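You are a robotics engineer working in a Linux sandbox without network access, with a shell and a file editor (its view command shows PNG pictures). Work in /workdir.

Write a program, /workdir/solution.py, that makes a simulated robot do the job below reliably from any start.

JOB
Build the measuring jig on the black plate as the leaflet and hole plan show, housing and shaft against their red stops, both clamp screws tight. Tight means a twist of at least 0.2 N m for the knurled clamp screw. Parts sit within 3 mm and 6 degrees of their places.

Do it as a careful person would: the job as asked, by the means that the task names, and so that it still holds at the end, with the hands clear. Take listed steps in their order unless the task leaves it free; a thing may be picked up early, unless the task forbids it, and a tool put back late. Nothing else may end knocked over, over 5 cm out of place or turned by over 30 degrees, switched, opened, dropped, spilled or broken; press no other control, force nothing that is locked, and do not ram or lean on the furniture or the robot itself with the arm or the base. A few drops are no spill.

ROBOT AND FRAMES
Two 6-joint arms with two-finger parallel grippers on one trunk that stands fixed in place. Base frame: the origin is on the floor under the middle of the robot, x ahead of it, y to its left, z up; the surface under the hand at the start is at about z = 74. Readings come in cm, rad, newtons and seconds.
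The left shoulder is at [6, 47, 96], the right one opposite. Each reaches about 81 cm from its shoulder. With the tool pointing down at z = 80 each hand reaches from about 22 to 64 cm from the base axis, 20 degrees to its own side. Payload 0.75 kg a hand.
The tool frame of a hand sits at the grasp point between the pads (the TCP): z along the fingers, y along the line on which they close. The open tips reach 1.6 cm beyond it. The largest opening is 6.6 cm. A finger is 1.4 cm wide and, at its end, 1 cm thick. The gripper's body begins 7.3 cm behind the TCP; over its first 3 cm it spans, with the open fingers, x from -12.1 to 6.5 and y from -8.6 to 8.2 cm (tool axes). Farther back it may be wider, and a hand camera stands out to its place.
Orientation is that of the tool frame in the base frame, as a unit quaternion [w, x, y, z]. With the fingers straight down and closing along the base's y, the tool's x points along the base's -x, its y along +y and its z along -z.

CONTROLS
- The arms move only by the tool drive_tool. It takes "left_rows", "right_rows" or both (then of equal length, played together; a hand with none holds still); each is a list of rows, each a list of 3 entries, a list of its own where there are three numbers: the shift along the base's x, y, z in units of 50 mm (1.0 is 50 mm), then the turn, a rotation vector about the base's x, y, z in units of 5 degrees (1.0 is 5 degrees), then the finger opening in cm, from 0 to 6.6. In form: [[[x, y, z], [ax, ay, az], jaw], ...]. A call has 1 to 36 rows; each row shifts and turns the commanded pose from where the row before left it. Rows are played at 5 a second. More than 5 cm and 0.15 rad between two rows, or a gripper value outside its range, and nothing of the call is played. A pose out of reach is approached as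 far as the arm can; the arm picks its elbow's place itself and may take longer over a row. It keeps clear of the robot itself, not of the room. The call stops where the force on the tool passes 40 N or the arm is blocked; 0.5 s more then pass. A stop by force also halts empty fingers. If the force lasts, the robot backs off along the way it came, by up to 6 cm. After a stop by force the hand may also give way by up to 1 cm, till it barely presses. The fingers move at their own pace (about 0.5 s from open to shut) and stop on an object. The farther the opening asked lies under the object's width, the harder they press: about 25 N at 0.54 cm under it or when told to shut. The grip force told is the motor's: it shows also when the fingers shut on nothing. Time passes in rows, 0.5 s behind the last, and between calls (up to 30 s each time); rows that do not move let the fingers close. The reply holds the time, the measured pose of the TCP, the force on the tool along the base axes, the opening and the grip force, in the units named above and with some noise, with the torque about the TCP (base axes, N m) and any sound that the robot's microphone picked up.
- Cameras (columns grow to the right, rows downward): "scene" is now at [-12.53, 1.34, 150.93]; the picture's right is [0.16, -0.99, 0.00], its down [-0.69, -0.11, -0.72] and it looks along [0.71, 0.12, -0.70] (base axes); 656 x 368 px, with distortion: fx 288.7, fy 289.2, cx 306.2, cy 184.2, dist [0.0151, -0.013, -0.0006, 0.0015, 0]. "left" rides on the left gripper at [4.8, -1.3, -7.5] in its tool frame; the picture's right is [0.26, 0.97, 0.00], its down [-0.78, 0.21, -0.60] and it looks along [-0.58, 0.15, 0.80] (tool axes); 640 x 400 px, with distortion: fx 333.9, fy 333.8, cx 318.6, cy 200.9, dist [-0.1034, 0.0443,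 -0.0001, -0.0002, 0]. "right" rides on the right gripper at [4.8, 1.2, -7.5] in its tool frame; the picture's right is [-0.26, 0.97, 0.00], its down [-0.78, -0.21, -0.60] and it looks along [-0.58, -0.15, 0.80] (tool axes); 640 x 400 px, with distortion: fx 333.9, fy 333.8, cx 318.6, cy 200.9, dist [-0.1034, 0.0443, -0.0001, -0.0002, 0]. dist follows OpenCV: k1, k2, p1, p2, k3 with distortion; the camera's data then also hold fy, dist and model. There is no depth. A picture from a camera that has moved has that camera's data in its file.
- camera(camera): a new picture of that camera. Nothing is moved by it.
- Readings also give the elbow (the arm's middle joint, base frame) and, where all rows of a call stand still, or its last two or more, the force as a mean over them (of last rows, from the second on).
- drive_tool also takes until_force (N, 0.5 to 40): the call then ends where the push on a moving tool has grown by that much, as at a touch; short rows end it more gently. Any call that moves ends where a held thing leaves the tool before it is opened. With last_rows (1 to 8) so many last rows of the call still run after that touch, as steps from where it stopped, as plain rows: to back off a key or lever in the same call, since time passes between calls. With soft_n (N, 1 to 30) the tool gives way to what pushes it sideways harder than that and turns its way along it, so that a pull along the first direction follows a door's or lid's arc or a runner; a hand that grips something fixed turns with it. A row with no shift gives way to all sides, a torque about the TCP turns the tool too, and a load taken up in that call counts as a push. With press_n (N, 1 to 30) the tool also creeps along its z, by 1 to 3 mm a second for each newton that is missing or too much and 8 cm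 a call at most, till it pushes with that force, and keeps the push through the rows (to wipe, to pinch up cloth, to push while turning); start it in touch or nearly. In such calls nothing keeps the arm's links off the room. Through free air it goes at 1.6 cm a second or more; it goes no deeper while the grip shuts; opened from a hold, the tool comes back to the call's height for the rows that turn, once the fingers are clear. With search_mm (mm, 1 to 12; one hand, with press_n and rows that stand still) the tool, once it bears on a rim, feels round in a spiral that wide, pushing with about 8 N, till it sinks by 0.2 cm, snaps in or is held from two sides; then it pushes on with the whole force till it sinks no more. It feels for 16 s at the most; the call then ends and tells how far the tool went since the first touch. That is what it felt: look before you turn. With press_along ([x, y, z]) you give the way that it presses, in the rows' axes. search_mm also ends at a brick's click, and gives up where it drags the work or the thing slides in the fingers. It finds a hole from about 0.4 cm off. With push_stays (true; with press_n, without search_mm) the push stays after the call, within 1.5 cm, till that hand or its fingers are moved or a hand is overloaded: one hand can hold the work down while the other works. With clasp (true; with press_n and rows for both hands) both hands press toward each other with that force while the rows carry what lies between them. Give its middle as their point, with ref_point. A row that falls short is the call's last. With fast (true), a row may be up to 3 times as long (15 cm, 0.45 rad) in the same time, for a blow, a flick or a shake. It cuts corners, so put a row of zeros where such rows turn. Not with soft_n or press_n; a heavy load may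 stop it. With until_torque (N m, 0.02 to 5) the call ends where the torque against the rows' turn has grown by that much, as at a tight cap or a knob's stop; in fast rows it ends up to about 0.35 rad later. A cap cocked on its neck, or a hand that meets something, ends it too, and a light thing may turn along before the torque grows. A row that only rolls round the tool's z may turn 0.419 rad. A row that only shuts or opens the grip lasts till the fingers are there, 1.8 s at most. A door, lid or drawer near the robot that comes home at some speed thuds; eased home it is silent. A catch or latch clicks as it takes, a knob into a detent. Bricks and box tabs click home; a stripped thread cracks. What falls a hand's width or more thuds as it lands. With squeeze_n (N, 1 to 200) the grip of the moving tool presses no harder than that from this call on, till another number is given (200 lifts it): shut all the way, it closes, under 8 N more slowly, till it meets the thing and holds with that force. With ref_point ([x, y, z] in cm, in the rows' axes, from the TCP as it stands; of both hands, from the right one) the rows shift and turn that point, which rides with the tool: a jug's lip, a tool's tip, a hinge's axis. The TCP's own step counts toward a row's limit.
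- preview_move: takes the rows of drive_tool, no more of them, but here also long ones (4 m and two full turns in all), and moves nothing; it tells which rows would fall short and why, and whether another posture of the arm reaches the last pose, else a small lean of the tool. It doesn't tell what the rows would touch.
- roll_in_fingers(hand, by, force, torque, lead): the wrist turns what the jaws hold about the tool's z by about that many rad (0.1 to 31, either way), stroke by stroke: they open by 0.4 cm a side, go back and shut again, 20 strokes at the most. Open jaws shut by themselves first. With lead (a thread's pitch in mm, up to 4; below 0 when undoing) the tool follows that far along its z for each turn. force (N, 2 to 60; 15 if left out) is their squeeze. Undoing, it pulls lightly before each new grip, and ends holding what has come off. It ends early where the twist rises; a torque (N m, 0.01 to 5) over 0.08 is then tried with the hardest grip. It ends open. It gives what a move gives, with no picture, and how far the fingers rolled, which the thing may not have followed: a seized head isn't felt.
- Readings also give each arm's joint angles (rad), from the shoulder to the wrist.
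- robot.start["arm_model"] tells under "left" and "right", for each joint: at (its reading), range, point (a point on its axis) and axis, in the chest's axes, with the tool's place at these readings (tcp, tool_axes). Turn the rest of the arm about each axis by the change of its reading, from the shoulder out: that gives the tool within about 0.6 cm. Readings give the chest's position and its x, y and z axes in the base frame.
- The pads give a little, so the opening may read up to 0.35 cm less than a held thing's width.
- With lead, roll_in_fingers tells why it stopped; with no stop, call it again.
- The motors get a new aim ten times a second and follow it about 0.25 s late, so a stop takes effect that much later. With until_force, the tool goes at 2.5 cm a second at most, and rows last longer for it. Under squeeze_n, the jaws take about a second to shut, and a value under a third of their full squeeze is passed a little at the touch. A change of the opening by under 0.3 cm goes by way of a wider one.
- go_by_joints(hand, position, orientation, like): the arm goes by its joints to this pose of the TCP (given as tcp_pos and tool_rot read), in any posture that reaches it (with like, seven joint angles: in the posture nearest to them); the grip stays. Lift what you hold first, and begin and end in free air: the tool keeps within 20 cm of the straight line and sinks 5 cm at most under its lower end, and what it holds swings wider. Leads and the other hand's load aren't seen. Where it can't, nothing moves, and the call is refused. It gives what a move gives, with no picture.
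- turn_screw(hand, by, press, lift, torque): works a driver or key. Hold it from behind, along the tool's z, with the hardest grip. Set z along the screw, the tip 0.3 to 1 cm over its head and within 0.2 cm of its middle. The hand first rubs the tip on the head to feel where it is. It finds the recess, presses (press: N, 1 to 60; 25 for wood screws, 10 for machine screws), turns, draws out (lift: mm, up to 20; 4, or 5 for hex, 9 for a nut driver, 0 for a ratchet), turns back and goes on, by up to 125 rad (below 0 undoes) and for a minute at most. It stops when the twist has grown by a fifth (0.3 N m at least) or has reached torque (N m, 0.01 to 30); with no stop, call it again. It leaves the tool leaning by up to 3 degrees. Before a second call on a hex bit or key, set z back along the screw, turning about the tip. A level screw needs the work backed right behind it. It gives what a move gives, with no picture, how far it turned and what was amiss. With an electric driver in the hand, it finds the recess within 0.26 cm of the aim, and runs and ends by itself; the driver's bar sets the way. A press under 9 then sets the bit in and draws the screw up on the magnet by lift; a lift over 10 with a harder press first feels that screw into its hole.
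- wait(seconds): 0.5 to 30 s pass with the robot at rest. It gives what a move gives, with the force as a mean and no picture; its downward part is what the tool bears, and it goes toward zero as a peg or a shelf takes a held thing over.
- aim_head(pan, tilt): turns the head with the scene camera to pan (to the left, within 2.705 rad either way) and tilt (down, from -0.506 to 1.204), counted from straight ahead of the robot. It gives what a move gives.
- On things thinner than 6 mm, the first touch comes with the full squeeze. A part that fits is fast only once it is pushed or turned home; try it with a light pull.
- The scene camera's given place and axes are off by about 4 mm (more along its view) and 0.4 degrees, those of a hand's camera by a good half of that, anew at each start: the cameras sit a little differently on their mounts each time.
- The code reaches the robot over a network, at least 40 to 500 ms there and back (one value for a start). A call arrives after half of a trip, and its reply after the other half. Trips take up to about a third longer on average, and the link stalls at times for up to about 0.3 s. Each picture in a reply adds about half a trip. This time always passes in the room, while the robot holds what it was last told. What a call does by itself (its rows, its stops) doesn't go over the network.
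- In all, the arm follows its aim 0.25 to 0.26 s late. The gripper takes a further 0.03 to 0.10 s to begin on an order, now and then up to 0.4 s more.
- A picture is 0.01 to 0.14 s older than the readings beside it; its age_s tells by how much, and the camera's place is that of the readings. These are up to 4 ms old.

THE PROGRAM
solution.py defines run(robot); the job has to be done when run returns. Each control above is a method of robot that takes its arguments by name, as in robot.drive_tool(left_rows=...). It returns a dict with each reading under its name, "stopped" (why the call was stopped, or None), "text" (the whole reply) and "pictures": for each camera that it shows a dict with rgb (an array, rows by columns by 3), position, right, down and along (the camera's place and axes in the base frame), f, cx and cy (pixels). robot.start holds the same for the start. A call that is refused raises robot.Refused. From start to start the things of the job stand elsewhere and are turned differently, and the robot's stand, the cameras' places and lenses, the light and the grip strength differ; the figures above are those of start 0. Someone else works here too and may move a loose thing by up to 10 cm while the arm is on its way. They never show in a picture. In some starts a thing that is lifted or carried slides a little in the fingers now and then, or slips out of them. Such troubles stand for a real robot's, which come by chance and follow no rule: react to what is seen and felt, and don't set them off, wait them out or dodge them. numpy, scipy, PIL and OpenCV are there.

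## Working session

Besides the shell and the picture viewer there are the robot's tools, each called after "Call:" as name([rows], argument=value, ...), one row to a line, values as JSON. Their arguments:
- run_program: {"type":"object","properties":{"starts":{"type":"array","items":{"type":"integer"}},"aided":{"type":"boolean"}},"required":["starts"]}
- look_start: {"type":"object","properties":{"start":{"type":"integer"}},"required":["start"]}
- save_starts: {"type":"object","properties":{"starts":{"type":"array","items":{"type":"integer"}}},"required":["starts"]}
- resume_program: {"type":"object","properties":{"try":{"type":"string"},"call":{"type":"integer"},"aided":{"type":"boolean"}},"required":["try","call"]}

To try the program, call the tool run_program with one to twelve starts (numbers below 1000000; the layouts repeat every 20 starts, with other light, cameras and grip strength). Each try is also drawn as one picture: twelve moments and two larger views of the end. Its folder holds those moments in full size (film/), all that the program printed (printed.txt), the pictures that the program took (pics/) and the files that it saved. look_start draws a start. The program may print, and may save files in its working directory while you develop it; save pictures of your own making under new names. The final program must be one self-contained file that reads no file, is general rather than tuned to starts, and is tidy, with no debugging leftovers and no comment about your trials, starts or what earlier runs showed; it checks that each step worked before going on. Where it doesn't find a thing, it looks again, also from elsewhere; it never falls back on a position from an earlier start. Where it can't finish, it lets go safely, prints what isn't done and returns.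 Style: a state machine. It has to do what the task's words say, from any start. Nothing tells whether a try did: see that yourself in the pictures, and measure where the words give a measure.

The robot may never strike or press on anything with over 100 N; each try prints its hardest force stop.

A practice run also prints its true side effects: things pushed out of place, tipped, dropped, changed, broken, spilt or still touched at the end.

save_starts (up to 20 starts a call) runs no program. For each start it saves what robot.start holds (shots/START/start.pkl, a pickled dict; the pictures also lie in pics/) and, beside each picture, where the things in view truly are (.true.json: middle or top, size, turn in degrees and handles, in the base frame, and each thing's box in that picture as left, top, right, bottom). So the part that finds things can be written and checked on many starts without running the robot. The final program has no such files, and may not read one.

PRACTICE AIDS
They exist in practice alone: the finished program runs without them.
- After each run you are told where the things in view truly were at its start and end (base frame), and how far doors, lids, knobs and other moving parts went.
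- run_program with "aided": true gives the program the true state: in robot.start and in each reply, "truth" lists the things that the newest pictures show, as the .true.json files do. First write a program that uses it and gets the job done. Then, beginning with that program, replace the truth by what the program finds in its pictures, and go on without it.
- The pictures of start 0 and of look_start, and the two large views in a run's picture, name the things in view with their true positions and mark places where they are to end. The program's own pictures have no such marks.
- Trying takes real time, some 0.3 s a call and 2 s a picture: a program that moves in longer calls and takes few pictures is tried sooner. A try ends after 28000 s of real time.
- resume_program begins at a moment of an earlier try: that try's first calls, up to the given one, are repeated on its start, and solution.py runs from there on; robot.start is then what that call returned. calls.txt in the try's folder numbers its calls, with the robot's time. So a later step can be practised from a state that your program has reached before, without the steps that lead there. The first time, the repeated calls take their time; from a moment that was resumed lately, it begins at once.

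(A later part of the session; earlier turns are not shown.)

```bash
cd /workdir && cat src/s60_work.py src/s70_job.py
```

```text
# ---------------------------------------------------------------------------------------------
# Hand work, with a look before and after each step
# ---------------------------------------------------------------------------------------------

SURE = 0.6
WIDE_REACHES = (0.6, 0.45, 0.3, 0.2, 0.12, 0.07, 0.05)
THREAD_PITCH, SCREW_SEATED, TIGHT = 0.125, 4.2, 0.33


def squared(shape, pose):
    """The pose leaned about the shape's middle till its most upright axis is plumb."""
    axis = pose[:3, np.abs(pose[Z, :3]).argmax()]
    return nudged(pose @ shift(*shape.centre), np.r_[0, 0, 0, np.cross(axis * np.sign(axis[Z]), UP)]) @ shift(*-shape.centre)


class Worker:
    """Carries out moves. `width` is how wide the thing in the hand is between the fingers."""

    def __init__(self, cell):
        self.cell, self.width = cell, 0.0

    def approach(self, arm, tool, opening):
        """Bring the hand down to this pose from the free air above it."""
        arm.trim = np.zeros(6)
        lowest = apply(tool, self.cell.outline(arm)[0])[:, Z].min()
        self.cell.travel(arm, arm.joints_for(moved(tool, max(SKY - 0.5 - lowest, 0) * UP)))
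        if opening != arm.jaw:
            arm.set_jaw(opening)
        arm.slide(tool, 1.5)

    def look(self, arm):
        """A picture; where it shows the plate's rings, they set the arm right."""
        view = HandView(arm)
        holes = PLAIN_HOLES[~hidden(self.cell.bodies(arm.held), place(view.pose), PLAIN_HOLES)]
        found = pose_from_rings(view, view.pose, holes, (0.12, 0.003), 2)
        if found is not None:
            foot = inverse(arm.foot(arm.base, arm.errors))
            LOG('   trim', found[2], gap(view.pose, found[0]) * [10, 10, 10, 57, 57, 57])
            arm.trim = arm.trim + backward(foot @ found[0] @ inverse(arm.lens())) - backward(foot @ view.tool)
            view.update()
        else:
            LOG('   no rings', len(holes))
        return view

    def locate(self, thing, views, reaches=WIDE_REACHES):
        """Set the thing's pose to what the views show, plumb unless it clearly leans. A thing that is
        not there is forgotten."""
        kind, shape, pose, bodies = thing.kind, thing.shape, thing.pose, self.cell.bodies(thing)

        def attempt(start, lean):
            found, support, extent = fit(shape, start, views, (0.5, 0.5, 0.12, lean, lean, 0.15), bodies, reaches)
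            return support * extent / (extent + 0.7) + 0.04 * (lean < 0.01), kind.levelled(found)

        starts = [kind.levelled(pose)]
        if len(views) == 2 and (abs(pose[Z, Z]) < 0.5 or kind is STRAPS):
            starts.append(shift(*thing.middle()) @ turn(Z, np.pi) @ shift(*-thing.middle()) @ starts[0])
        for jumps in (np.zeros((1, 3)), 0.8 * grid([-1, 1], [-1, 1], [0])):
            fits = [attempt(moved(start, jump), 0.05) for start in starts for jump in jumps]
            fits += [attempt(squared(shape, start), 0.003) for start in (starts[0], max(fits, key=first)[1])
                     if np.abs(start[Z, :3]).max() > np.cos(0.1)]
            merit, found = max(fits, key=first)
            LOG('   locate', ['%.2f' % one[0] for one in fits], gap(pose, kind.nearest_twin(found, pose)) * [10, 10, 10, 57, 57, 57], place(found))
            if merit > SURE:
                thing.pose = kind.nearest_twin(found, pose)
                return
        self.cell.forget(thing)
        raise Setback('the %s is not where it was' % kind.name)

    def fetch(self, move):
        thing, arm, self.width = move.thing, move.arm, move.width
        planned = thing.kind.nearest_twin(thing.pose, move.tool @ inverse(move.hold))
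        thing.pose, hold, views = planned, inverse(planned) @ move.tool, []
        self.approach(arm, backed_off(move.tool, 5), min(move.width + JAW_ROOM, FULL_OPENING))
        for distance in (2.2, 0.35):
            views.append(HandView(arm))
            self.locate(thing, views)
            if (np.abs(gap(move.tool, thing.pose @ hold)) > np.repeat([0.7, 0.14], 3)).any():
                raise Setback('the %s has shifted' % thing.kind.name)
            arm.slide(backed_off(thing.pose @ hold, distance), 0.8)
        arm.settle(shift(*PAD), thing.pose @ hold @ shift(*PAD), across=0.1)
        self.locate(thing, views + [HandView(arm)], WIDE_REACHES[3:])
        pad = move.hold @ shift(*PAD)
        off = gap(shift(*PAD), inverse(arm.tool()) @ thing.pose @ pad) * [1, 0, 1, 0, 1, 0]
        arm.set_jaw(0.0, 5)
        LOG('   grip', off * [10, 10, 10, 57, 57, 57], arm.opening, move.width)
        arm.held, arm.grip, thing.seat = thing, nudged(shift(*PAD), off) @ inverse(pad), None
        self.feel(arm)
        arm.load, start = thing.kind.mass, arm.tool() @ arm.grip
        for _ in range(6):
            risen = gap(start, arm.tool() @ arm.grip)[Z]
            if risen < thing.kind.spigot + 0.3:
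                arm.edge(arm.grip, moved(start, (risen + 1.0) * UP), learn=False)
        self.feel(arm)

    def feel(self, arm):
        """Make sure that the fingers still hold the thing."""
        if not -0.5 < arm.opening - self.width < 0.35:
            thing = arm.held
            thing.pose = arm.tool() @ arm.grip
            if arm.opening < self.width - 0.5 or not arm.load:
                arm.held, arm.load = None, 0.0
                arm.set_jaw(self.width + JAW_ROOM)
                self.cell.forget(thing)
            raise Setback('the fingers have no proper hold of the %s' % thing.kind.name)

    def check_grip(self, arm, spread=1.0):
        """See how the hand lies to the plate, and how the thing lies in the hand."""
        self.feel(arm)
        shape, view = arm.held.shape, self.look(arm)
        own = [View(view.picture, arm.lens(), finger_bodies(np.eye(4), arm.opening), 0.003)]
        pivot, down = apply(inverse(arm.grip), PAD[None])[0], -view.tool[Z, :3] * [1, 0, 1]
        best = fit(shape, arm.grip, own, spread * np.array([0.07, 0.12, 0.07, 0.015, 0.025, 0.015]), pivot=pivot)
        initial = best
        if best[1] < 0.75:
            starts = [shift(*PAD + slid * down) @ turn(Y, angle) @ shift(*-PAD) @ arm.grip
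                      for slid in (0, 0.35, 0.7) for angle in (0, -0.15, 0.15, -0.35, 0.35)]
            other = max((fit(shape, start, own, (0.25, 0.08, 0.25, 0.015, 0.12, 0.015), pivot=pivot) for start in starts),
                        key=lambda one: one[1] * one[2] / (one[2] + 0.5))
            best = other if other[1] > best[1] + 0.1 else best
        LOG('   in hand %.2f %.2f %.1f' % (initial[1], best[1], best[2]), gap(arm.grip @ shift(*pivot), best[0] @ shift(*pivot)) * [10, 10, 10, 57, 57, 57], arm.opening)
        if best[1] > 0.45:
            arm.grip = best[0]
        return view

    def insert(self, arm, seat, stance):
        """Feel the thing's tip into its hole, or its hole on to the pin."""
        target = stance @ seat.tip
        mouth = moved(target, seat.depth * UP)
        for short in (0.12, 0.22, 0.12, 0.35, 0.22, 0.45):
            point = arm.grip @ seat.tip
            entered, level = arm.seek(point, mouth, short)
            if entered:
                height = arm.press(point, target, WAG / 2)
                LOG('   pressed %.2f' % height, gap(target, arm.tool() @ point) * [10, 10, 10, 57, 57, 57])
                if height < 0.4:
                    return
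            else:
                LOG('   missed', level)
            arm.edge(point, moved(mouth, 0.45 * UP), learn=False)
            if not entered and level is not None and abs(level) < 0.4:
                sight = unit(place(point) - place(arm.lens()))
                arm.grip = moved(arm.grip, 0.6 * level * sight / max(-arm.tool()[Z, :3] @ sight, 0.6))
            self.check_grip(arm, 0.6)
        raise Setback('the %s does not go in at %s' % (seat.kind.name, seat.name))

    def lay(self, arm, seat, stance):
        """Set the thing down, and slide it against its stops if it has any."""
        middle = shift(*seat.kind.shape.centre)
        target = stance @ middle
        if seat.push.any():
            arm.slide(moved(stance, 0.7 * UP - 0.45 * seat.push) @ inverse(arm.grip))
            self.check_grip(arm, 0.5)
        point = arm.grip @ middle
        height = arm.press(point, moved(target, -0.2 * seat.push))
        LOG('   laid %.2f' % height, gap(target, arm.tool() @ point) * [10, 10, 10, 57, 57, 57])
        arm.relax()
        target, lead = moved(target, height * UP + 0.05 * seat.push), np.zeros(3)
        for _ in range(12):
            miss = gap(arm.tool() @ point, target)[:3] * seat.push
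            if np.abs(miss).max() < 0.05:
                break
            arm.edge(point, moved(target, lead), False, False)
            lead = np.clip(0.5 * lead + 0.5 * gap(arm.tool() @ point, target)[:3] * seat.push, -0.15, 0.15)

    def put(self, arm, seat, stance):
        thing, planned = arm.held, arm.grip
        above = moved(stance, (seat.depth + seat.hover) * UP - 0.45 * seat.push)
        self.approach(arm, above @ inverse(arm.grip), 0.0)
        self.check_grip(arm)
        if (np.abs(gap(planned, arm.grip)) > np.repeat([0.5, 0.12], 3)).any():
            stance = Planner(self.cell, thing).stance(arm, inverse(arm.grip), self.width, seat)
            if stance is None:
                raise Setback('the %s has slid too far in the fingers' % thing.kind.name)
            return self.put(arm, seat, stance)
        if seat.depth:
            self.insert(arm, seat, stance)
            arm.relax()
        else:
            self.lay(arm, seat, stance)
        thing.pose = arm.tool() @ arm.grip
        arm.set_jaw(min(self.width + JAW_ROOM, FULL_OPENING), 4)
        arm.held, arm.load = None, 0.0
        arm.slide(backed_off(arm.tool(), 4.5), 0.8)
        self.confirm(thing, seat, [self.look(arm)])

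    def confirm(self, thing, seat, views):
        """Note where the thing has come to be, and whether that is its place in the jig."""
        start = thing.kind.nearest_twin(seat.pose, thing.pose)
        if seat in JIG:
            spread = (0.03, 0.03, 0.3, 0.02, 0.02, 0.1) if thing.kind.spigot else (0.3, 0.3, 0.03, 0.01, 0.01, 0.1)
            start = start if thing.kind.spigot else moved(start, (place(thing.pose) - place(start)) * [1, 1, 0])
            pose, support, extent = fit(thing.shape, start, views, spread, self.cell.bodies(thing))
            LOG('   confirm %.2f %.1f' % (support, extent), seat.miss(pose) * [10, 10, 10, 57, 57, 57])
            if support > SURE and seat.takes(pose):
                thing.pose, thing.seat = pose, seat
                return
        self.locate(thing, views)
        if seat in JIG:
            raise Setback('the %s is not well seated at %s' % (thing.kind.name, seat.name))

    def let_go(self, arm):
        """Put down what the hand holds, wherever it can."""
        self.cell.rise(arm)
        planner = Planner(self.cell, arm.held)
        found = planner.way_out(arm, self.width, planner.on_mat(arm.held.kind.lies)) or planner.way_out(
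            arm, self.width, planner.on_mat([arm.tool() @ arm.grip]))
        if found is None:
            raise Setback('there is no room to put the %s down' % arm.held.kind.name)
        self.put(arm, *found)

    def sweep(self, move):
        arm, thing = move.arm, move.thing
        self.approach(arm, moved(move.start, 3 * UP), 0.0)
        arm.slide(moved(move.start, 0.4 * UP))
        arm.settle(shift(*PAD), move.start @ shift(*PAD), 0.15)
        thing.pose = moved(thing.pose, (place(move.end) - place(move.start)) / 2)
        self.cell.forget(thing)
        arm.slide(move.end, 0.4, learn=False)
        arm.slide(moved(move.end, 0.5 * unit(place(move.start) - place(move.end)) + 0.5 * UP))

    def tighten(self, screw):
        """Turn the screw stroke by stroke, with the hand leaning, till it resists with enough twist."""
        arm, hold, angles = Planner(self.cell, screw).arc()
        axis, height, turned, firm = shift(*HOLES[screw.seat.name]), screw.pose[Z, 3], 0.0, 0
        pad, opening = shift(*PAD), SCREWS.widths[0] + JAW_ROOM

        def tool(angle, z):
            return axis @ shift(z=z) @ turn(Z, angle) @ hold

        LOG('  arc', arm.side, angles[[0, -1]] / DEG, np.arccos(-hold[2, 2]) / DEG, hold[2, 0])
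        self.approach(arm, backed_off(tool(angles[0], height), 3), opening)
        for stroke in range(int(9 * 2 * np.pi / (angles[0] - angles[-1])) + 4):
            if stroke % 3 == 0 or firm:
                pose, support, _ = fit(SCREW, axis @ shift(z=height), [self.look(arm)], (0.04, 0.04, 0.15, 0.02, 0.02, 0.01), self.cell.bodies(screw))
                LOG('   screw %.2f' % support, place(pose), 'turned %.2f' % (turned / 2 / np.pi), 'expected %.2f' % height)
                if support < 0.45:
                    self.cell.forget(screw)
                    raise Setback('the screw is no longer in its hole')
                height = pose[Z, 3]
                screw.pose = axis @ shift(z=height)
                if firm >= 2 and height < SCREW_SEATED + 0.15:
                    screw.tight = True
                    return arm.slide(backed_off(arm.tool(), 4), 0.8)
                arm.slide(tool(angles[0], height))
            arm.settle(pad, tool(angles[0], height) @ pad, 0.1, 0.2, 4)
            arm.set_jaw(0.0, 5)
            sinking = np.maximum(height - THREAD_PITCH * (angles[0] - angles) / (2 * np.pi), SCREW_SEATED)
            path = arm.joints_for(np.array([tool(angle, z - 0.1) for angle, z in zip(angles, sinking)]))
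            gripped = arm.opening
            arm.insist(arm.follow(path, learn=False))
            twist = -np.dot(arm.reply[arm.side + '_moment'], -arm.tool()[:3, Z]) / -arm.tool()[Z, Z]
            LOG('   stroke', stroke, gripped, arm.opening, 'twist %.2f' % twist, arm.reply[arm.side + '_moment'], arm.reply[arm.side + '_ft_force'], gap(tool(angles[-1], sinking[-1]) @ pad, arm.tool() @ pad) * [10, 10, 10, 57, 57, 57], (path[-1] - arm.joints) * 1000, [v for k, v in arm.reply.items() if 'sound' in k or 'hear' in k])
            firm = firm + 1 if abs(twist) > TIGHT else 0
            height, turned = sinking[-1], turned + angles[0] - angles[-1]
            arm.relax()
            arm.set_jaw(opening, 3)
            arm.insist(arm.follow(arm.joints_for(np.array([tool(angle, height + 0.1) for angle in angles[::-1]]))))
        raise Setback('the screw does not tighten')


# ---------------------------------------------------------------------------------------------
# The job
# ---------------------------------------------------------------------------------------------

class Foreman:
    """Decides what is to be moved next."""

    def __init__(self, cell):
        self.cell, self.checked = cell, {}

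    def loose(self):
        return [thing for thing in self.cell.things if thing.kind.loose and thing.seat is None]

    def open_seats(self):
        return [seat for seat in JIG if all(thing.seat is not seat for thing in self.cell.things)]

    def aside(self, thing):
        """A move that takes the thing to where it can wait, or else a sweep that helps toward that."""
        planner = Planner(self.cell, thing)
        seat = next(seat for seat in self.open_seats() + FULL_JIG if seat.kind is thing.kind)
        return planner.first_move(seat, direct=False) or planner.sweep()

    def early_move(self):
        """Bring out a thing that the jig would stand in the way of by the time that it is needed."""
        for thing in self.loose():
            seats = self.open_seats()
            if self.checked.get(thing) is not thing.pose and thing.mishaps < 4 and any(seat.kind is thing.kind for seat in seats):
                before = seats[:max(k for k, seat in enumerate(seats) if seat.kind is thing.kind)]
                gone = {seat.kind for seat in before} - {thing.kind}
                then = [other for other in self.cell.things if other.seat or other.kind not in gone]
                later = Planner(self.cell, thing, then + [Thing(seat.kind, seat.pose) for seat in before]).grasp_cost(thing.pose)
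                hindered = later > 5 and later >= Planner(self.cell, thing, then).grasp_cost(thing.pose) + 1
                move = self.aside(thing) if hindered else None
                if move:
                    return move
                self.checked[thing] = thing.pose

    def next_move(self, seat):
        """A move toward filling the seat: with a thing for it, or with one that is in the way."""
        things = [thing for thing in self.loose() if thing.kind is seat.kind]
        moves = list(filter(None, (Planner(self.cell, thing).first_move(seat) for thing in things)))
        if moves:
            return min(moves, key=lambda move: move.cost + 3 * move.thing.mishaps)
        for thing in things:
            nearness = {other: min(length(other.middle() - at) for at in (thing.middle(), place(seat.pose)))
                        for other in self.loose() if other is not thing}
            near = sorted((other for other in nearness if nearness[other] < 14), key=nearness.get)[:4]
            for count in range(1, len(near) + 1):
                if Planner(self.cell, thing, [other for other in self.cell.things if other not in near[:count]]).first_move(seat):
                    move = self.aside(near[count - 1])
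                    if move:
                        return move
        return next(filter(None, (Planner(self.cell, thing).sweep() for thing in things)), None)


class Job:
    """The state machine. Each state is a method that returns the next one; a setback in any of them
    leads to `recover`."""

    def __init__(self, robot):
        self.robot, self.cell = robot, Cell(robot)
        self.foreman, self.worker = Foreman(self.cell), Worker(self.cell)
        self.move, self.setbacks, self.in_a_row = None, 0, 0

    def run(self, state=None):
        state = state or self.prepare
        while state is not None:
            MARK(self, state)
            try:
                state = state()
            except (Setback, self.robot.Refused) as trouble:
                print('Setback:', trouble)
                LOG('SETBACK', trouble)
                self.setbacks, self.in_a_row = self.setbacks + 1, self.in_a_row + 1
                state = None if state == self.finish else self.recover

    def prepare(self):
        self.cell.draw_back()
        self.cell.find_work()
        return self.survey

    def survey(self):
        self.cell.search(ALL_KINDS, rounds=3)
        return self.choose

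    def search(self):
        cell, lost = self.cell, self.cell.lost
        cell.views, cell.lost = [], None
        cell.search([lost.kind] if lost else [self.foreman.open_seats()[0].kind], lost and lost.middle())
        if lost:
            [thing for thing in cell.things if thing.kind is lost.kind][-1].mishaps = lost.mishaps
        return self.choose

    def choose(self):
        seats, self.move = self.foreman.open_seats(), None
        if self.cell.lost:
            return self.search
        if any(thing.kind is SCREWS and thing.seat and not thing.tight for thing in self.cell.things):
            return self.tighten
        if not seats:
            return self.inspect
        if not any(thing.kind is seats[0].kind for thing in self.foreman.loose()):
            return self.search
        self.move = self.foreman.early_move() or self.foreman.next_move(seats[0])
        if self.move is None:
            self.cell.forget(next(thing for thing in self.foreman.loose() if thing.kind is seats[0].kind))
            raise Setback('no way to bring a %s to %s' % (seats[0].kind.name, seats[0].name))
        return self.sweep if isinstance(self.move, Sweep) else self.fetch

    def fetch(self):
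        self.worker.fetch(self.move)
        return self.put

    def put(self):
        self.worker.put(self.move.arm, self.move.seat, self.move.stance)
        if self.move.thing.seat:
            self.in_a_row = 0
        return self.choose

    def sweep(self):
        self.move.thing.mishaps += 1
        self.worker.sweep(self.move)
        return self.choose

    def tighten(self):
        self.worker.tighten(next(thing for thing in self.cell.things if thing.kind is SCREWS and thing.seat and not thing.tight))
        self.in_a_row = 0
        return self.choose

    def inspect(self):
        return self.finish

    def recover(self):
        if self.move:
            self.move.thing.mishaps += 1
        for arm in self.cell.arms:
            if arm.held and self.in_a_row < 12:
                self.worker.let_go(arm)
        if self.in_a_row >= 8 or self.setbacks >= 40:
            return self.finish
        return self.choose if self.cell.mat is not None else self.prepare

    def finish(self):
        for seat in self.foreman.open_seats():
            print('Not done: %s at %s' % (seat.kind.name, seat.name))
        if self.cell.working:
            self.cell.park(self.cell.working)


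def run(robot):
    Job(robot).run()
```

```bash
cd /workdir && cat src/s42_kinds.py src/xh.py src/x12.py; ls runs | tail -20
```

```text
# ---------------------------------------------------------------------------------------------
# The kinds of things, the ways to hold them, and their places in the jig
# ---------------------------------------------------------------------------------------------

UPRIGHT, ON_SIDE, ON_FACE, UPSIDE_DOWN = np.eye(4), turn(Y, 90 * DEG), turn(X, 90 * DEG), turn(Y, np.pi)
FINGERS_DOWN = turn(Y, np.pi)
ROUND, HALF_TURNS = turn(Z, np.arange(0, 360, 15) * DEG), turn(Z, [0, np.pi])
RANDOM = np.random.default_rng(1)
PAD = np.array([0.25, 0.0, 1.0])
JAW_ROOM = 1.2
LEANS = np.union1d(np.linspace(-135, 135, 25), [-39.5, 39.5])
STEEP = LEANS[np.abs(LEANS) < 50]


def grips(x, z, width, cost=0.0, spins=(0,), leans=LEANS, depths=slice(3)):
    """The (tool pose, width, cost) of ways to take a thing by this point of it. The fingers close
    along its y, turned by a spin; they lean away from its z, and hold it more or less near their ends."""
    return [(shift(x, 0, z) @ turn(Z, spin * DEG) @ turn(Y, lean * DEG) @ FINGERS_DOWN @ shift(*-PAD) @ shift(z=-short),
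             width, cost + risk)
            for spin in spins for lean in leans for short, risk in ((0, 0), (0.35, 0.4), (0.62, 1.2))[depths]]


class Kind:
    """`lies` are the ways in which it comes to rest, `twins` the poses in which it looks the same.
    Its `stances` are the twins and, at a cost, poses `askew` from which it rights itself."""

    def __init__(self, name, shape, colour, count, lies, twins, holds=(), spigot=0.0, mass=0.03, askew=()):
        self.name, self.shape, self.colour, self.count = name, shape, colour, count
        self.lies, self.twins, self.spigot, self.mass = lies, np.array(twins), spigot, mass
        self.round, self.loose = len(twins) > 2, len(holds) > 0
        self.stances = np.vstack([self.twins] + [self.twins @ pose for pose in askew])
        self.stance_costs = np.where(np.arange(len(self.stances)) < len(twins), 0.0, 2.5)
        points = RANDOM.uniform(shape.corners.min(0) - 1.3, shape.corners.max(0) + 1.3, (12000, 3))
        depth = -shape.distance(points)
        self.filling = points[(depth > 0.05) & (depth < 0.4)][:90]
        self.halo = points[(depth < -0.3) & (depth > -1.0)][:90]
        self.feet = shape.skin[RANDOM.permutation(len(shape.skin))[:70]]
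        holds = [hold for hold in holds if shape.distance(apply(hold[0], hand_points(hold[1] + 0.1)[0])).min() > 0]
        self.holds, self.widths, self.hold_costs = (np.array([hold[k] for hold in holds]) for k in range(3))

    def levelled(self, pose):
        """The same pose; for a round thing, turned about its axis till its y is level."""
        return pose @ turn(Z, np.arctan2(pose[Z, Y], pose[Z, X])) if self.round else pose

    def nearest_twin(self, pose, other):
        """Of the poses that look like this one, the one that is turned most like the other."""
        poses = pose @ self.twins
        best = poses[np.einsum('tij,ij->t', poses[:, :3, :3], other[:3, :3]).argmax()]
        rest = inverse(best) @ other
        return best @ turn(Z, np.arctan2(rest[Y, X] - rest[X, Y], rest[X, X] + rest[Y, Y])) if self.round else best


class Thing:
    """`seat` is the place in the jig that it has been put in, if any."""

    def __init__(self, kind, pose):
        self.kind, self.shape, self.pose = kind, kind.shape, pose
        self.seat, self.tight, self.mishaps = None, False, 0

    def middle(self):
        return apply(self.pose, self.shape.centre[None])[0]


PIN_RACKS = Kind('pin rack', PIN_RACK, 'grey', 1, [UPRIGHT], HALF_TURNS)
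SCREW_RACKS = Kind('screw rack', SCREW_RACK, 'grey', 1, [UPRIGHT], HALF_TURNS)
CRADLES = Kind('cradle', CRADLE, 'grey', 1, [UPRIGHT], HALF_TURNS)
RESTS = Kind('rest post', REST, 'blue', 3, [UPRIGHT, ON_SIDE, UPSIDE_DOWN], ROUND, grips(0, 1.2, 1.8), 1.2)
STOPS = Kind('stop pin', STOP, 'red', 4, [UPRIGHT, ON_SIDE], ROUND, grips(0, 2.0, 1.2) + grips(0, 3.3, 1.2, 0.4), 1.2)
HEELS = Kind('heel post', HEEL, 'green', 2, [UPRIGHT, ON_SIDE], ROUND, grips(0, 1.6, 1.6) + grips(0, 2.4, 1.6, 0.3), 1.2)
BALLS = Kind('reference ball', BALL, 'grey', 1, [UPRIGHT, ON_SIDE], ROUND,
             grips(0, 1.05, 1.8, leans=LEANS[np.abs(LEANS) > 30]) + grips(0, 1.05, 1.8, 1.5, leans=STEEP) + grips(0, 4.42, 2.0, 5.0), 1.2)
VEES = Kind('vee block', VEE, 'grey', 2, [UPRIGHT, ON_SIDE, ON_FACE, UPSIDE_DOWN], HALF_TURNS,
            grips(0, 1.2, 1.4) + grips(0, 1.5, 2.8, 0.2, [90]) + grips(0, 2.2, 2.8, 0.4, [90]), 1.2, 0.07)
SHAFTS = Kind('shaft', SHAFT, 'yellow', 1, [ON_SIDE], np.vstack([ROUND, UPSIDE_DOWN @ ROUND]),
              grips(0, 0, 2.4, leans=90 + STEEP), mass=0.23)
HOUSINGS = Kind('housing', HOUSING, 'grey', 1, [UPRIGHT], [UPRIGHT],
                grips(0, 2.45, 3.5, 0, range(0, 360, 15), STEEP, slice(1)), mass=0.26)
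STRAPS = Kind('strap', STRAP, 'yellow', 2, [UPRIGHT, ON_FACE], [UPRIGHT, shift(z=1) @ turn(X, np.pi)],
              sum((grips(x, 0.97, 1.8, cost, [0, 180], STEEP) for x, cost in ((2, 0), (3.1, 0.5), (0, 0.7), (-2.2, 1.5))), []),
              mass=0.08, askew=shift(z=0.5) @ turn(X, [-0.1, 0.1]) @ shift(z=-0.5))
SCREWS = Kind('clamp screw', SCREW, 'grey', 2, [turn(Y, 81 * DEG), UPSIDE_DOWN], ROUND, grips(0, 1.5, 2.6), 3.7, 0.07)
LOOKALIKES = [(PIN_RACKS,), (HOUSINGS, CRADLES, SCREW_RACKS), (STOPS,), (RESTS,), (HEELS,), (SHAFTS, STRAPS),
              (HOUSINGS, CRADLES, SCREW_RACKS), (BALLS, SCREWS, VEES)]
ALL_KINDS = list(dict.fromkeys(sum(LOOKALIKES, ())))


class Seat:
    """A pose for a thing. Its point `tip` enters a hole (or takes a pin) by `depth`; it comes down
    from `hover` above that, and in the end it is pushed against stops along `push`."""

    def __init__(self, kind, pose, name=None, tip=(0, 0, 0), depth=0.0, hover=1.2, push=(0, 0, 0)):
        self.kind, self.pose, self.name = kind, pose, name
        self.tip, self.depth, self.hover, self.push = shift(*tip), depth, hover, np.array(push, float)

    def miss(self, pose):
        """The step from this seat to a thing's pose."""
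        return gap(self.kind.nearest_twin(self.pose, pose), pose)

    def takes(self, pose):
        """Whether a thing in this pose sits well enough, and against the stops."""
        miss = self.miss(pose)
        return length(miss[:3]) < 0.22 and length(miss[3:]) < 4 * DEG and (miss[:3] * self.push > -0.1).all()


def in_hole(kind, hole, yaw=0.0):
    return Seat(kind, shift(*HOLES[hole]) @ turn(Z, yaw * DEG), hole, (0, 0, -kind.spigot), kind.spigot)


def on_heel(hole, yaw):
    return Seat(STRAPS, shift(*HOLES[hole]) @ shift(z=3.2) @ turn(Z, yaw * DEG), hole, (3, 0, 0), 0.6)


def on_thread(hole):
    """A screw that stands on the mouth of its thread."""
    return Seat(SCREWS, shift(*HOLES[hole]) @ shift(z=4.95), hole, (0, 0, -4.95), 4.2)


# The hole plan, in the order of the leaflet's steps.
JIG = ([in_hole(RESTS, hole) for hole in ('B3', 'B5', 'C4')]
       + [in_hole(STOPS, hole) for hole in ('A3', 'A5', 'A9', 'C2')]
       + [in_hole(HEELS, hole) for hole in ('B7', 'E4')]
       + [in_hole(BALLS, 'E1'), in_hole(VEES, 'B9', 90), in_hole(VEES, 'D9', 90),
          Seat(SHAFTS, shift(0.37, -12, 3.0) @ ON_SIDE, 'the vees', hover=2.7, push=(1, 0, 0)),
          Seat(HOUSINGS, shift(3.0, 4.3, 2.0) @ turn(Z, -90 * DEG), 'the rests', hover=3.0, push=(1, 1, 0)),
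          on_heel('B6', -90), on_heel('D4', 180), on_thread('B6'), on_thread('D4')])


# ---- development harness ----
import time,pickle,os,traceback,io
np.set_printoptions(precision=2,suppress=True,linewidth=220)
_LOGF=[None]
def LOG(*a,end='\n'):
    if _LOGF[0] is None: _LOGF[0]=open('log.txt','a',buffering=1)
    print(*a,end=end,file=_LOGF[0])
START=int(os.getcwd().split('start')[-1]) if 'start' in os.getcwd() else -1
CS={2:(56,-5),3:(41,0),4:(41,10),5:(41,10),13:(41,10),17:(41,10),6:(51,0),19:(51,0),10:(56,0),11:(41,20),16:(36,5)}
CENTRE=np.r_[CS.get(START%20,(46,5)),76]
class Wire:
    def __init__(s,robot): s.r=robot; s.start=robot.start; s.Refused=robot.Refused; s.calls=0; s.pics=0; s.clock=0; s.truth=[]
    def __getattr__(s,name):
        f=getattr(s.r,name)
        def call(**kw):
            s.calls+=1; out=f(**kw); s.clock=out.get('clock',s.clock)
            if name=='camera':
                s.pics+=1; s.truth=out.get('truth',[])
                for p in out['pictures'].values(): p['id']=s.pics
            odd={k:v for k,v in out.items() if k not in s.start and k not in('stopped','text','taken','truth','pictures') and 'joints allow' not in k and 'mean force' not in k}
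            if odd or out.get('stopped'): LOG('   !!',s.calls,out.get('stopped'),odd)
            return out
        return call
def _names():
    N={id(v):k for k,v in globals().items() if isinstance(v,(Kind,Shape)) or (isinstance(v,type) and k[0].isupper())}
    N.update({id(s):'JIG%d'%k for k,s in enumerate(FULL_JIG)}); N.update({id(v):'FINGERS%d'%k for k,v in FINGERS.items()}); return N
FULL_JIG=list(JIG)
def dumps(obj):
    N=_names(); f=io.BytesIO(); p=pickle.Pickler(f); p.persistent_id=lambda o:'robot' if isinstance(o,Wire) else N.get(id(o)); p.dump(obj); return f.getvalue()
def loads(b,robot=None):
    u=pickle.Unpickler(io.BytesIO(b))
    u.persistent_load=lambda k:robot if k=='robot' else FULL_JIG[int(k[3:])] if k[:3]=='JIG' else FINGERS[int(k[7:])] if k[:7]=='FINGERS' and k[-1]=='1' else globals()[k]
    return u.load()
_fit=fit; _REC=[False,None]
def fit(shape,pose,views,*a,**kw):
    out=_fit(shape,pose,views,*a,**kw)
    if _REC[0]:
        V=[(v.pid,v.pose,v.fingers,v.slack) for v in views]
        with open('fits.pkl','ab') as f: pickle.dump(dumps((_REC[1].robot.calls,shape,pose,V,a,kw,out)),f)
    return out
_vinit=View.__init__
def _vi(s,picture,*a,**k): _vinit(s,picture,*a,**k); s.pid=picture.get('id',0)
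View.__init__=_vi
def TRUE(job,thing):
    T=[t for t in job.robot.truth if thing.kind.name in t['name']]
    if T:
        t=min(T,key=lambda t:length(t['centre']-CENTRE-thing.middle())); return 'truth %s yaw %s tilt %s est-true %s'%((t['centre']-CENTRE),t['yaw'],t['tilt'],(thing.middle()-t['centre']+CENTRE)*10)
    return ''
_T0=time.time(); _LAST=[None]
class Enough(Exception): pass
def MARK(job,state):
    name=state.__name__; m=job.move; w=job.robot; _REC[:]=[name not in('survey','search','prepare'),job]
    if _LAST[0] in('put','fetch','sweep') and m: LOG('   ',TRUE(job,m.thing))
    _LAST[0]=name
    txt=''
    if name=='fetch': txt='%s %s > %s %s cost %.1f lean %.0f%s w%.1f'%(m.thing.kind.name,m.thing.middle(),m.seat.name,m.arm.side,m.cost,np.arccos(min(1,-m.tool[2,2]))/DEG,'c' if m.tool[2,0]<0 else 'd',m.width)
    if name=='put': T=m.stance@m.hold; txt='lean %.0f%s'%(np.arccos(min(1,-T[2,2]))/DEG,'c' if T[2,0]<0 else 'd')
    if name=='sweep': txt='%s %s %s'%(m.thing.kind.name,m.thing.middle(),place(m.end)-place(m.start))
    LOG('[%s] call %d pic %d sim %.0f real %.0f cpu %.0f'%(name,w.calls,w.pics,w.clock,time.time()-_T0,time.process_time()),txt)
    if name in('choose','tighten','inspect'):
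        job.cell.views=[]; os.makedirs('st',exist_ok=True); open('st/%d.pkl'%w.calls,'wb').write(dumps((job,name,list(JIG),{k:v for k,v in w.start.items() if k!='truth'} if not os.path.exists('st/start') else None)))
        if not os.path.exists('st/start'): open('st/start','wb').write(pickle.dumps(w.start))
    if name=='choose' and time.time()-_T0>LIMIT: raise Enough()
LIMIT=1e9; SUBSETS={}; RESUME={}
def run(robot):
    w=Wire(robot); state=None
    if START in SUBSETS: JIG[:]=[FULL_JIG[k] for k in SUBSETS[START]]
    if START in RESUME:
        d,n=RESUME[START]; job,name,jig,_=loads(open('/workdir/runs/%s/st/%d.pkl'%(d,n),'rb').read(),w); JIG[:]=jig; w.calls=n
        w.start=pickle.load(open('/workdir/runs/%s/st/start'%d,'rb')); state=getattr(job,name)
    else: job=Job(w)
    try: job.run(state)
    except Enough: print('time limit')
    except Exception: LOG(traceback.format_exc()); print(traceback.format_exc()[-300:])
    LOG('END',w.calls,w.pics,w.clock,time.time()-_T0,time.process_time())
LIMIT=1500; SUBSETS={0:[0,1,2,7,13,14,16],17:[0,1,2,8,13,15,17],16:[0,1,2,7,13,14,16]}
TRIALS={20:(STOPS,.008),40:(STOPS,.013),60:(STOPS,0.0001),8:(RESTS,.008),28:(RESTS,.013)}
if START in TRIALS:
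    WAG=TRIALS[START][1]
    def _put(job):
        w,m=job.worker,job.move; arm=m.arm; names=['A9','B5','C9','A6','E7','A7','D2','B8']*9
        for name in names:
            seat=in_hole(m.thing.kind,name); st=Planner(job.cell,m.thing).stance(arm,inverse(arm.grip),w.width,seat)
            if st is None: continue
            if time.time()-_T0>LIMIT: raise Enough()
            w.approach(arm,moved(st,2.4*UP)@inverse(arm.grip),0.0); w.check_grip(arm); n=job.robot.calls; t=job.robot.clock
            try: w.insert(arm,seat,st); ok=1
            except Setback: ok=0
            LOG('TRIAL',name,ok,job.robot.calls-n,'%.0f'%(job.robot.clock-t),'bend %.2f lean %.0f'%(arm.joints[2],np.arccos(-arm.tool()[2,2])/DEG))
            start=arm.tool()@arm.grip
            for _ in range(2): arm.edge(arm.grip,moved(start,(gap(start,arm.tool()@arm.grip)[Z]+1)*UP),learn=False)
        raise Enough()
    Job.put=_put; JIG[:]=[FULL_JIG[5 if TRIALS[START][0] is STOPS else 1]]
    if START in(8,28): JIG[:]=[in_hole(RESTS,'B8')]
013_start1
013_start10
013_start11
013_start12
013_start18
013_start3
013_start7
014_start0
014_start11
014_start17
014_start20
014_start8
015_start0
015_start16
015_start17
015_start20
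015_start28
015_start40
015_start60
015_start8
```

```bash
cd /workdir && for s in 20 40 60 8 28; do echo == $s; grep -E "TRIAL|missed|SETBACK" runs/015_start$s/log.txt | tr '\n' ';' | sed 's/   missed/m/g; s/TRIAL //g'; echo; done
```

```text
== 20
A9 1 11 16 bend 0.57 lean 40;B5 1 9 13 bend 0.91 lean 41;C9 1 10 14 bend 0.67 lean 41;A6 1 10 14 bend 0.87 lean 41;E7 1 10 16 bend 0.92 lean 42;A7 1 12 17 bend 0.92 lean 42;D2 1 8 12 bend 0.91 lean 44;B8 1 12 17 bend 0.55 lean 45;B5 1 12 17 bend 0.95 lean 46;C9 1 9 13 bend 0.76 lean 46;E7 1 11 17 bend 1.43 lean 46;A7 1 8 11 bend 0.68 lean 48;D2 1 6 9 bend 0.81 lean 49;B8 1 11 16 bend 0.57 lean 50;B5 1 8 12 bend 0.60 lean 48;m 0.002281641377521959;C9 1 17 25 bend 0.77 lean 47;E7 1 13 19 bend 1.45 lean 49;m -0.08508483472002526;m 1.0022316292700597;m 1.0157913231807862;m 0.9627933699238502;m 0.8527032354007473;m 0.6836848330535745;A7 0 109 137 bend 0.82 lean 58;
== 40
m -0.04592425587043114;A9 1 16 21 bend 0.55 lean 41;B5 1 8 11 bend 0.93 lean 40;C9 1 12 16 bend 0.72 lean 41;A6 1 9 13 bend 0.85 lean 40;E7 1 8 12 bend 1.16 lean 41;m 0.05932211527386988;A7 1 26 37 bend 0.93 lean 43;D2 1 11 16 bend 0.95 lean 45;B8 1 14 20 bend 0.64 lean 46;A9 1 11 16 bend 0.67 lean 47;B5 1 9 12 bend 0.96 lean 49;C9 1 17 24 bend 0.83 lean 49;E7 1 12 16 bend 1.48 lean 49;A7 1 16 23 bend 0.75 lean 50;D2 1 9 13 bend 0.76 lean 50;m 0.15783942317623967;B8 1 27 36 bend 0.68 lean 51;B5 1 13 19 bend 0.65 lean 51;C9 1 10 14 bend 0.86 lean 52;E7 1 12 16 bend 1.51 lean 52;D2 1 9 13 bend 0.74 lean 51;B8 1 11 15 bend 0.67 lean 52;B5 1 9 12 bend 0.65 lean 51;C9 1 10 14 bend 0.86 lean 51;E7 1 21 30 bend 1.50 lean 52;D2 1 30 39 bend 0.77 lean 53;
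== 60
A9 1 16 23 bend 0.60 lean 40;m -0.12401416908248453;B5 1 20 29 bend 0.91 lean 40;C9 1 13 18 bend 0.73 lean 40;A6 1 13 18 bend 0.84 lean 38;E7 1 11 16 bend 0.86 lean 38;A7 1 14 19 bend 0.86 lean 38;D2 1 10 14 bend 0.90 lean 37;B8 1 10 14 bend 0.86 lean 36;m 0.009077026552509748;A9 1 22 31 bend 0.48 lean 36;B5 1 15 21 bend 0.89 lean 33;C9 1 11 16 bend 0.77 lean 34;A6 1 13 19 bend 0.92 lean 32;E7 1 13 18 bend 1.05 lean 32;A7 1 18 28 bend 0.85 lean 32;D2 1 12 17 bend 0.88 lean 31;B8 1 16 25 bend 0.77 lean 31;B5 1 9 12 bend 1.04 lean 30;C9 1 12 16 bend 0.67 lean 30;A6 1 11 16 bend 0.78 lean 25;E7 1 14 20 bend 1.13 lean 25;A7 1 11 15 bend 0.57 lean 25;D2 1 12 17 bend 0.97 lean 25;B8 1 12 17 bend 0.62 lean 26;B5 1 10 14 bend 1.09 lean 25;
== 8
A9 1 11 19 bend 0.97 lean 24;B5 1 8 13 bend 0.50 lean 24;C9 1 14 24 bend 0.92 lean 25;A6 1 10 16 bend 0.57 lean 25;E7 1 8 14 bend 1.18 lean 25;A7 1 14 24 bend 0.79 lean 24;B8 1 15 24 bend 0.99 lean 24;A9 1 10 17 bend 0.87 lean 25;m -0.26183047507895374;B5 1 34 58 bend 0.80 lean 33;C9 1 12 22 bend 0.95 lean 31;A6 1 9 15 bend 0.75 lean 31;E7 1 11 20 bend 0.98 lean 31;A7 1 9 15 bend 0.82 lean 31;m -0.1218245441724699;B8 1 21 36 bend 1.00 lean 31;A9 1 9 16 bend 1.07 lean 31;B5 1 8 14 bend 0.72 lean 30;SETBACK the fingers have no proper hold of the rest post;SETBACK the rest post is not where it was;m 2.0080527581756424;m 1.8070328041579289;m 1.9856479113812704;m 1.7648006874551714;m 2.021817909976991;m 1.958570168484733;B5 0 108 154 bend 0.94 lean 40;
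== 28
A9 1 9 11 bend 1.01 lean 23;B5 1 9 12 bend 0.51 lean 24;C9 1 9 12 bend 1.13 lean 23;A6 1 11 13 bend 0.55 lean 25;E7 1 9 11 bend 1.14 lean 24;A7 1 9 10 bend 0.74 lean 25;B8 1 9 11 bend 1.01 lean 25;A9 1 11 14 bend 0.81 lean 25;B5 1 8 10 bend 0.57 lean 26;C9 1 11 13 bend 0.85 lean 26;A6 1 13 15 bend 0.61 lean 26;E7 1 8 10 bend 1.19 lean 26;m -0.12618455349113655;A7 1 21 28 bend 0.97 lean 33;B8 1 9 11 bend 0.95 lean 32;A9 1 10 11 bend 0.90 lean 32;B5 1 9 11 bend 0.75 lean 32;C9 1 12 14 bend 1.05 lean 31;A6 1 11 12 bend 0.77 lean 32;E7 1 8 10 bend 0.96 lean 32;A7 1 8 10 bend 0.83 lean 32;B8 1 12 14 bend 0.95 lean 32;A9 1 10 12 bend 0.90 lean 32;B5 1 11 14 bend 0.75 lean 32;C9 1 11 12 bend 0.87 lean 32;A6 1 13 17 bend 0.78 lean 32;E7 1 11 12 bend 0.97 lean 32;A7 1 8 9 bend 0.82 lean 31;B8 1 10 12 bend 0.94 lean 31;A9 1 10 12 bend 0.88 lean 30;B5 1 10 13 bend 0.71 lean 31;C9 1 10 11 bend 1.06 lean 31;A6 1 12 15 bend 0.73 lean 31;E7 1 10 12 bend 0.95 lean 30;
```

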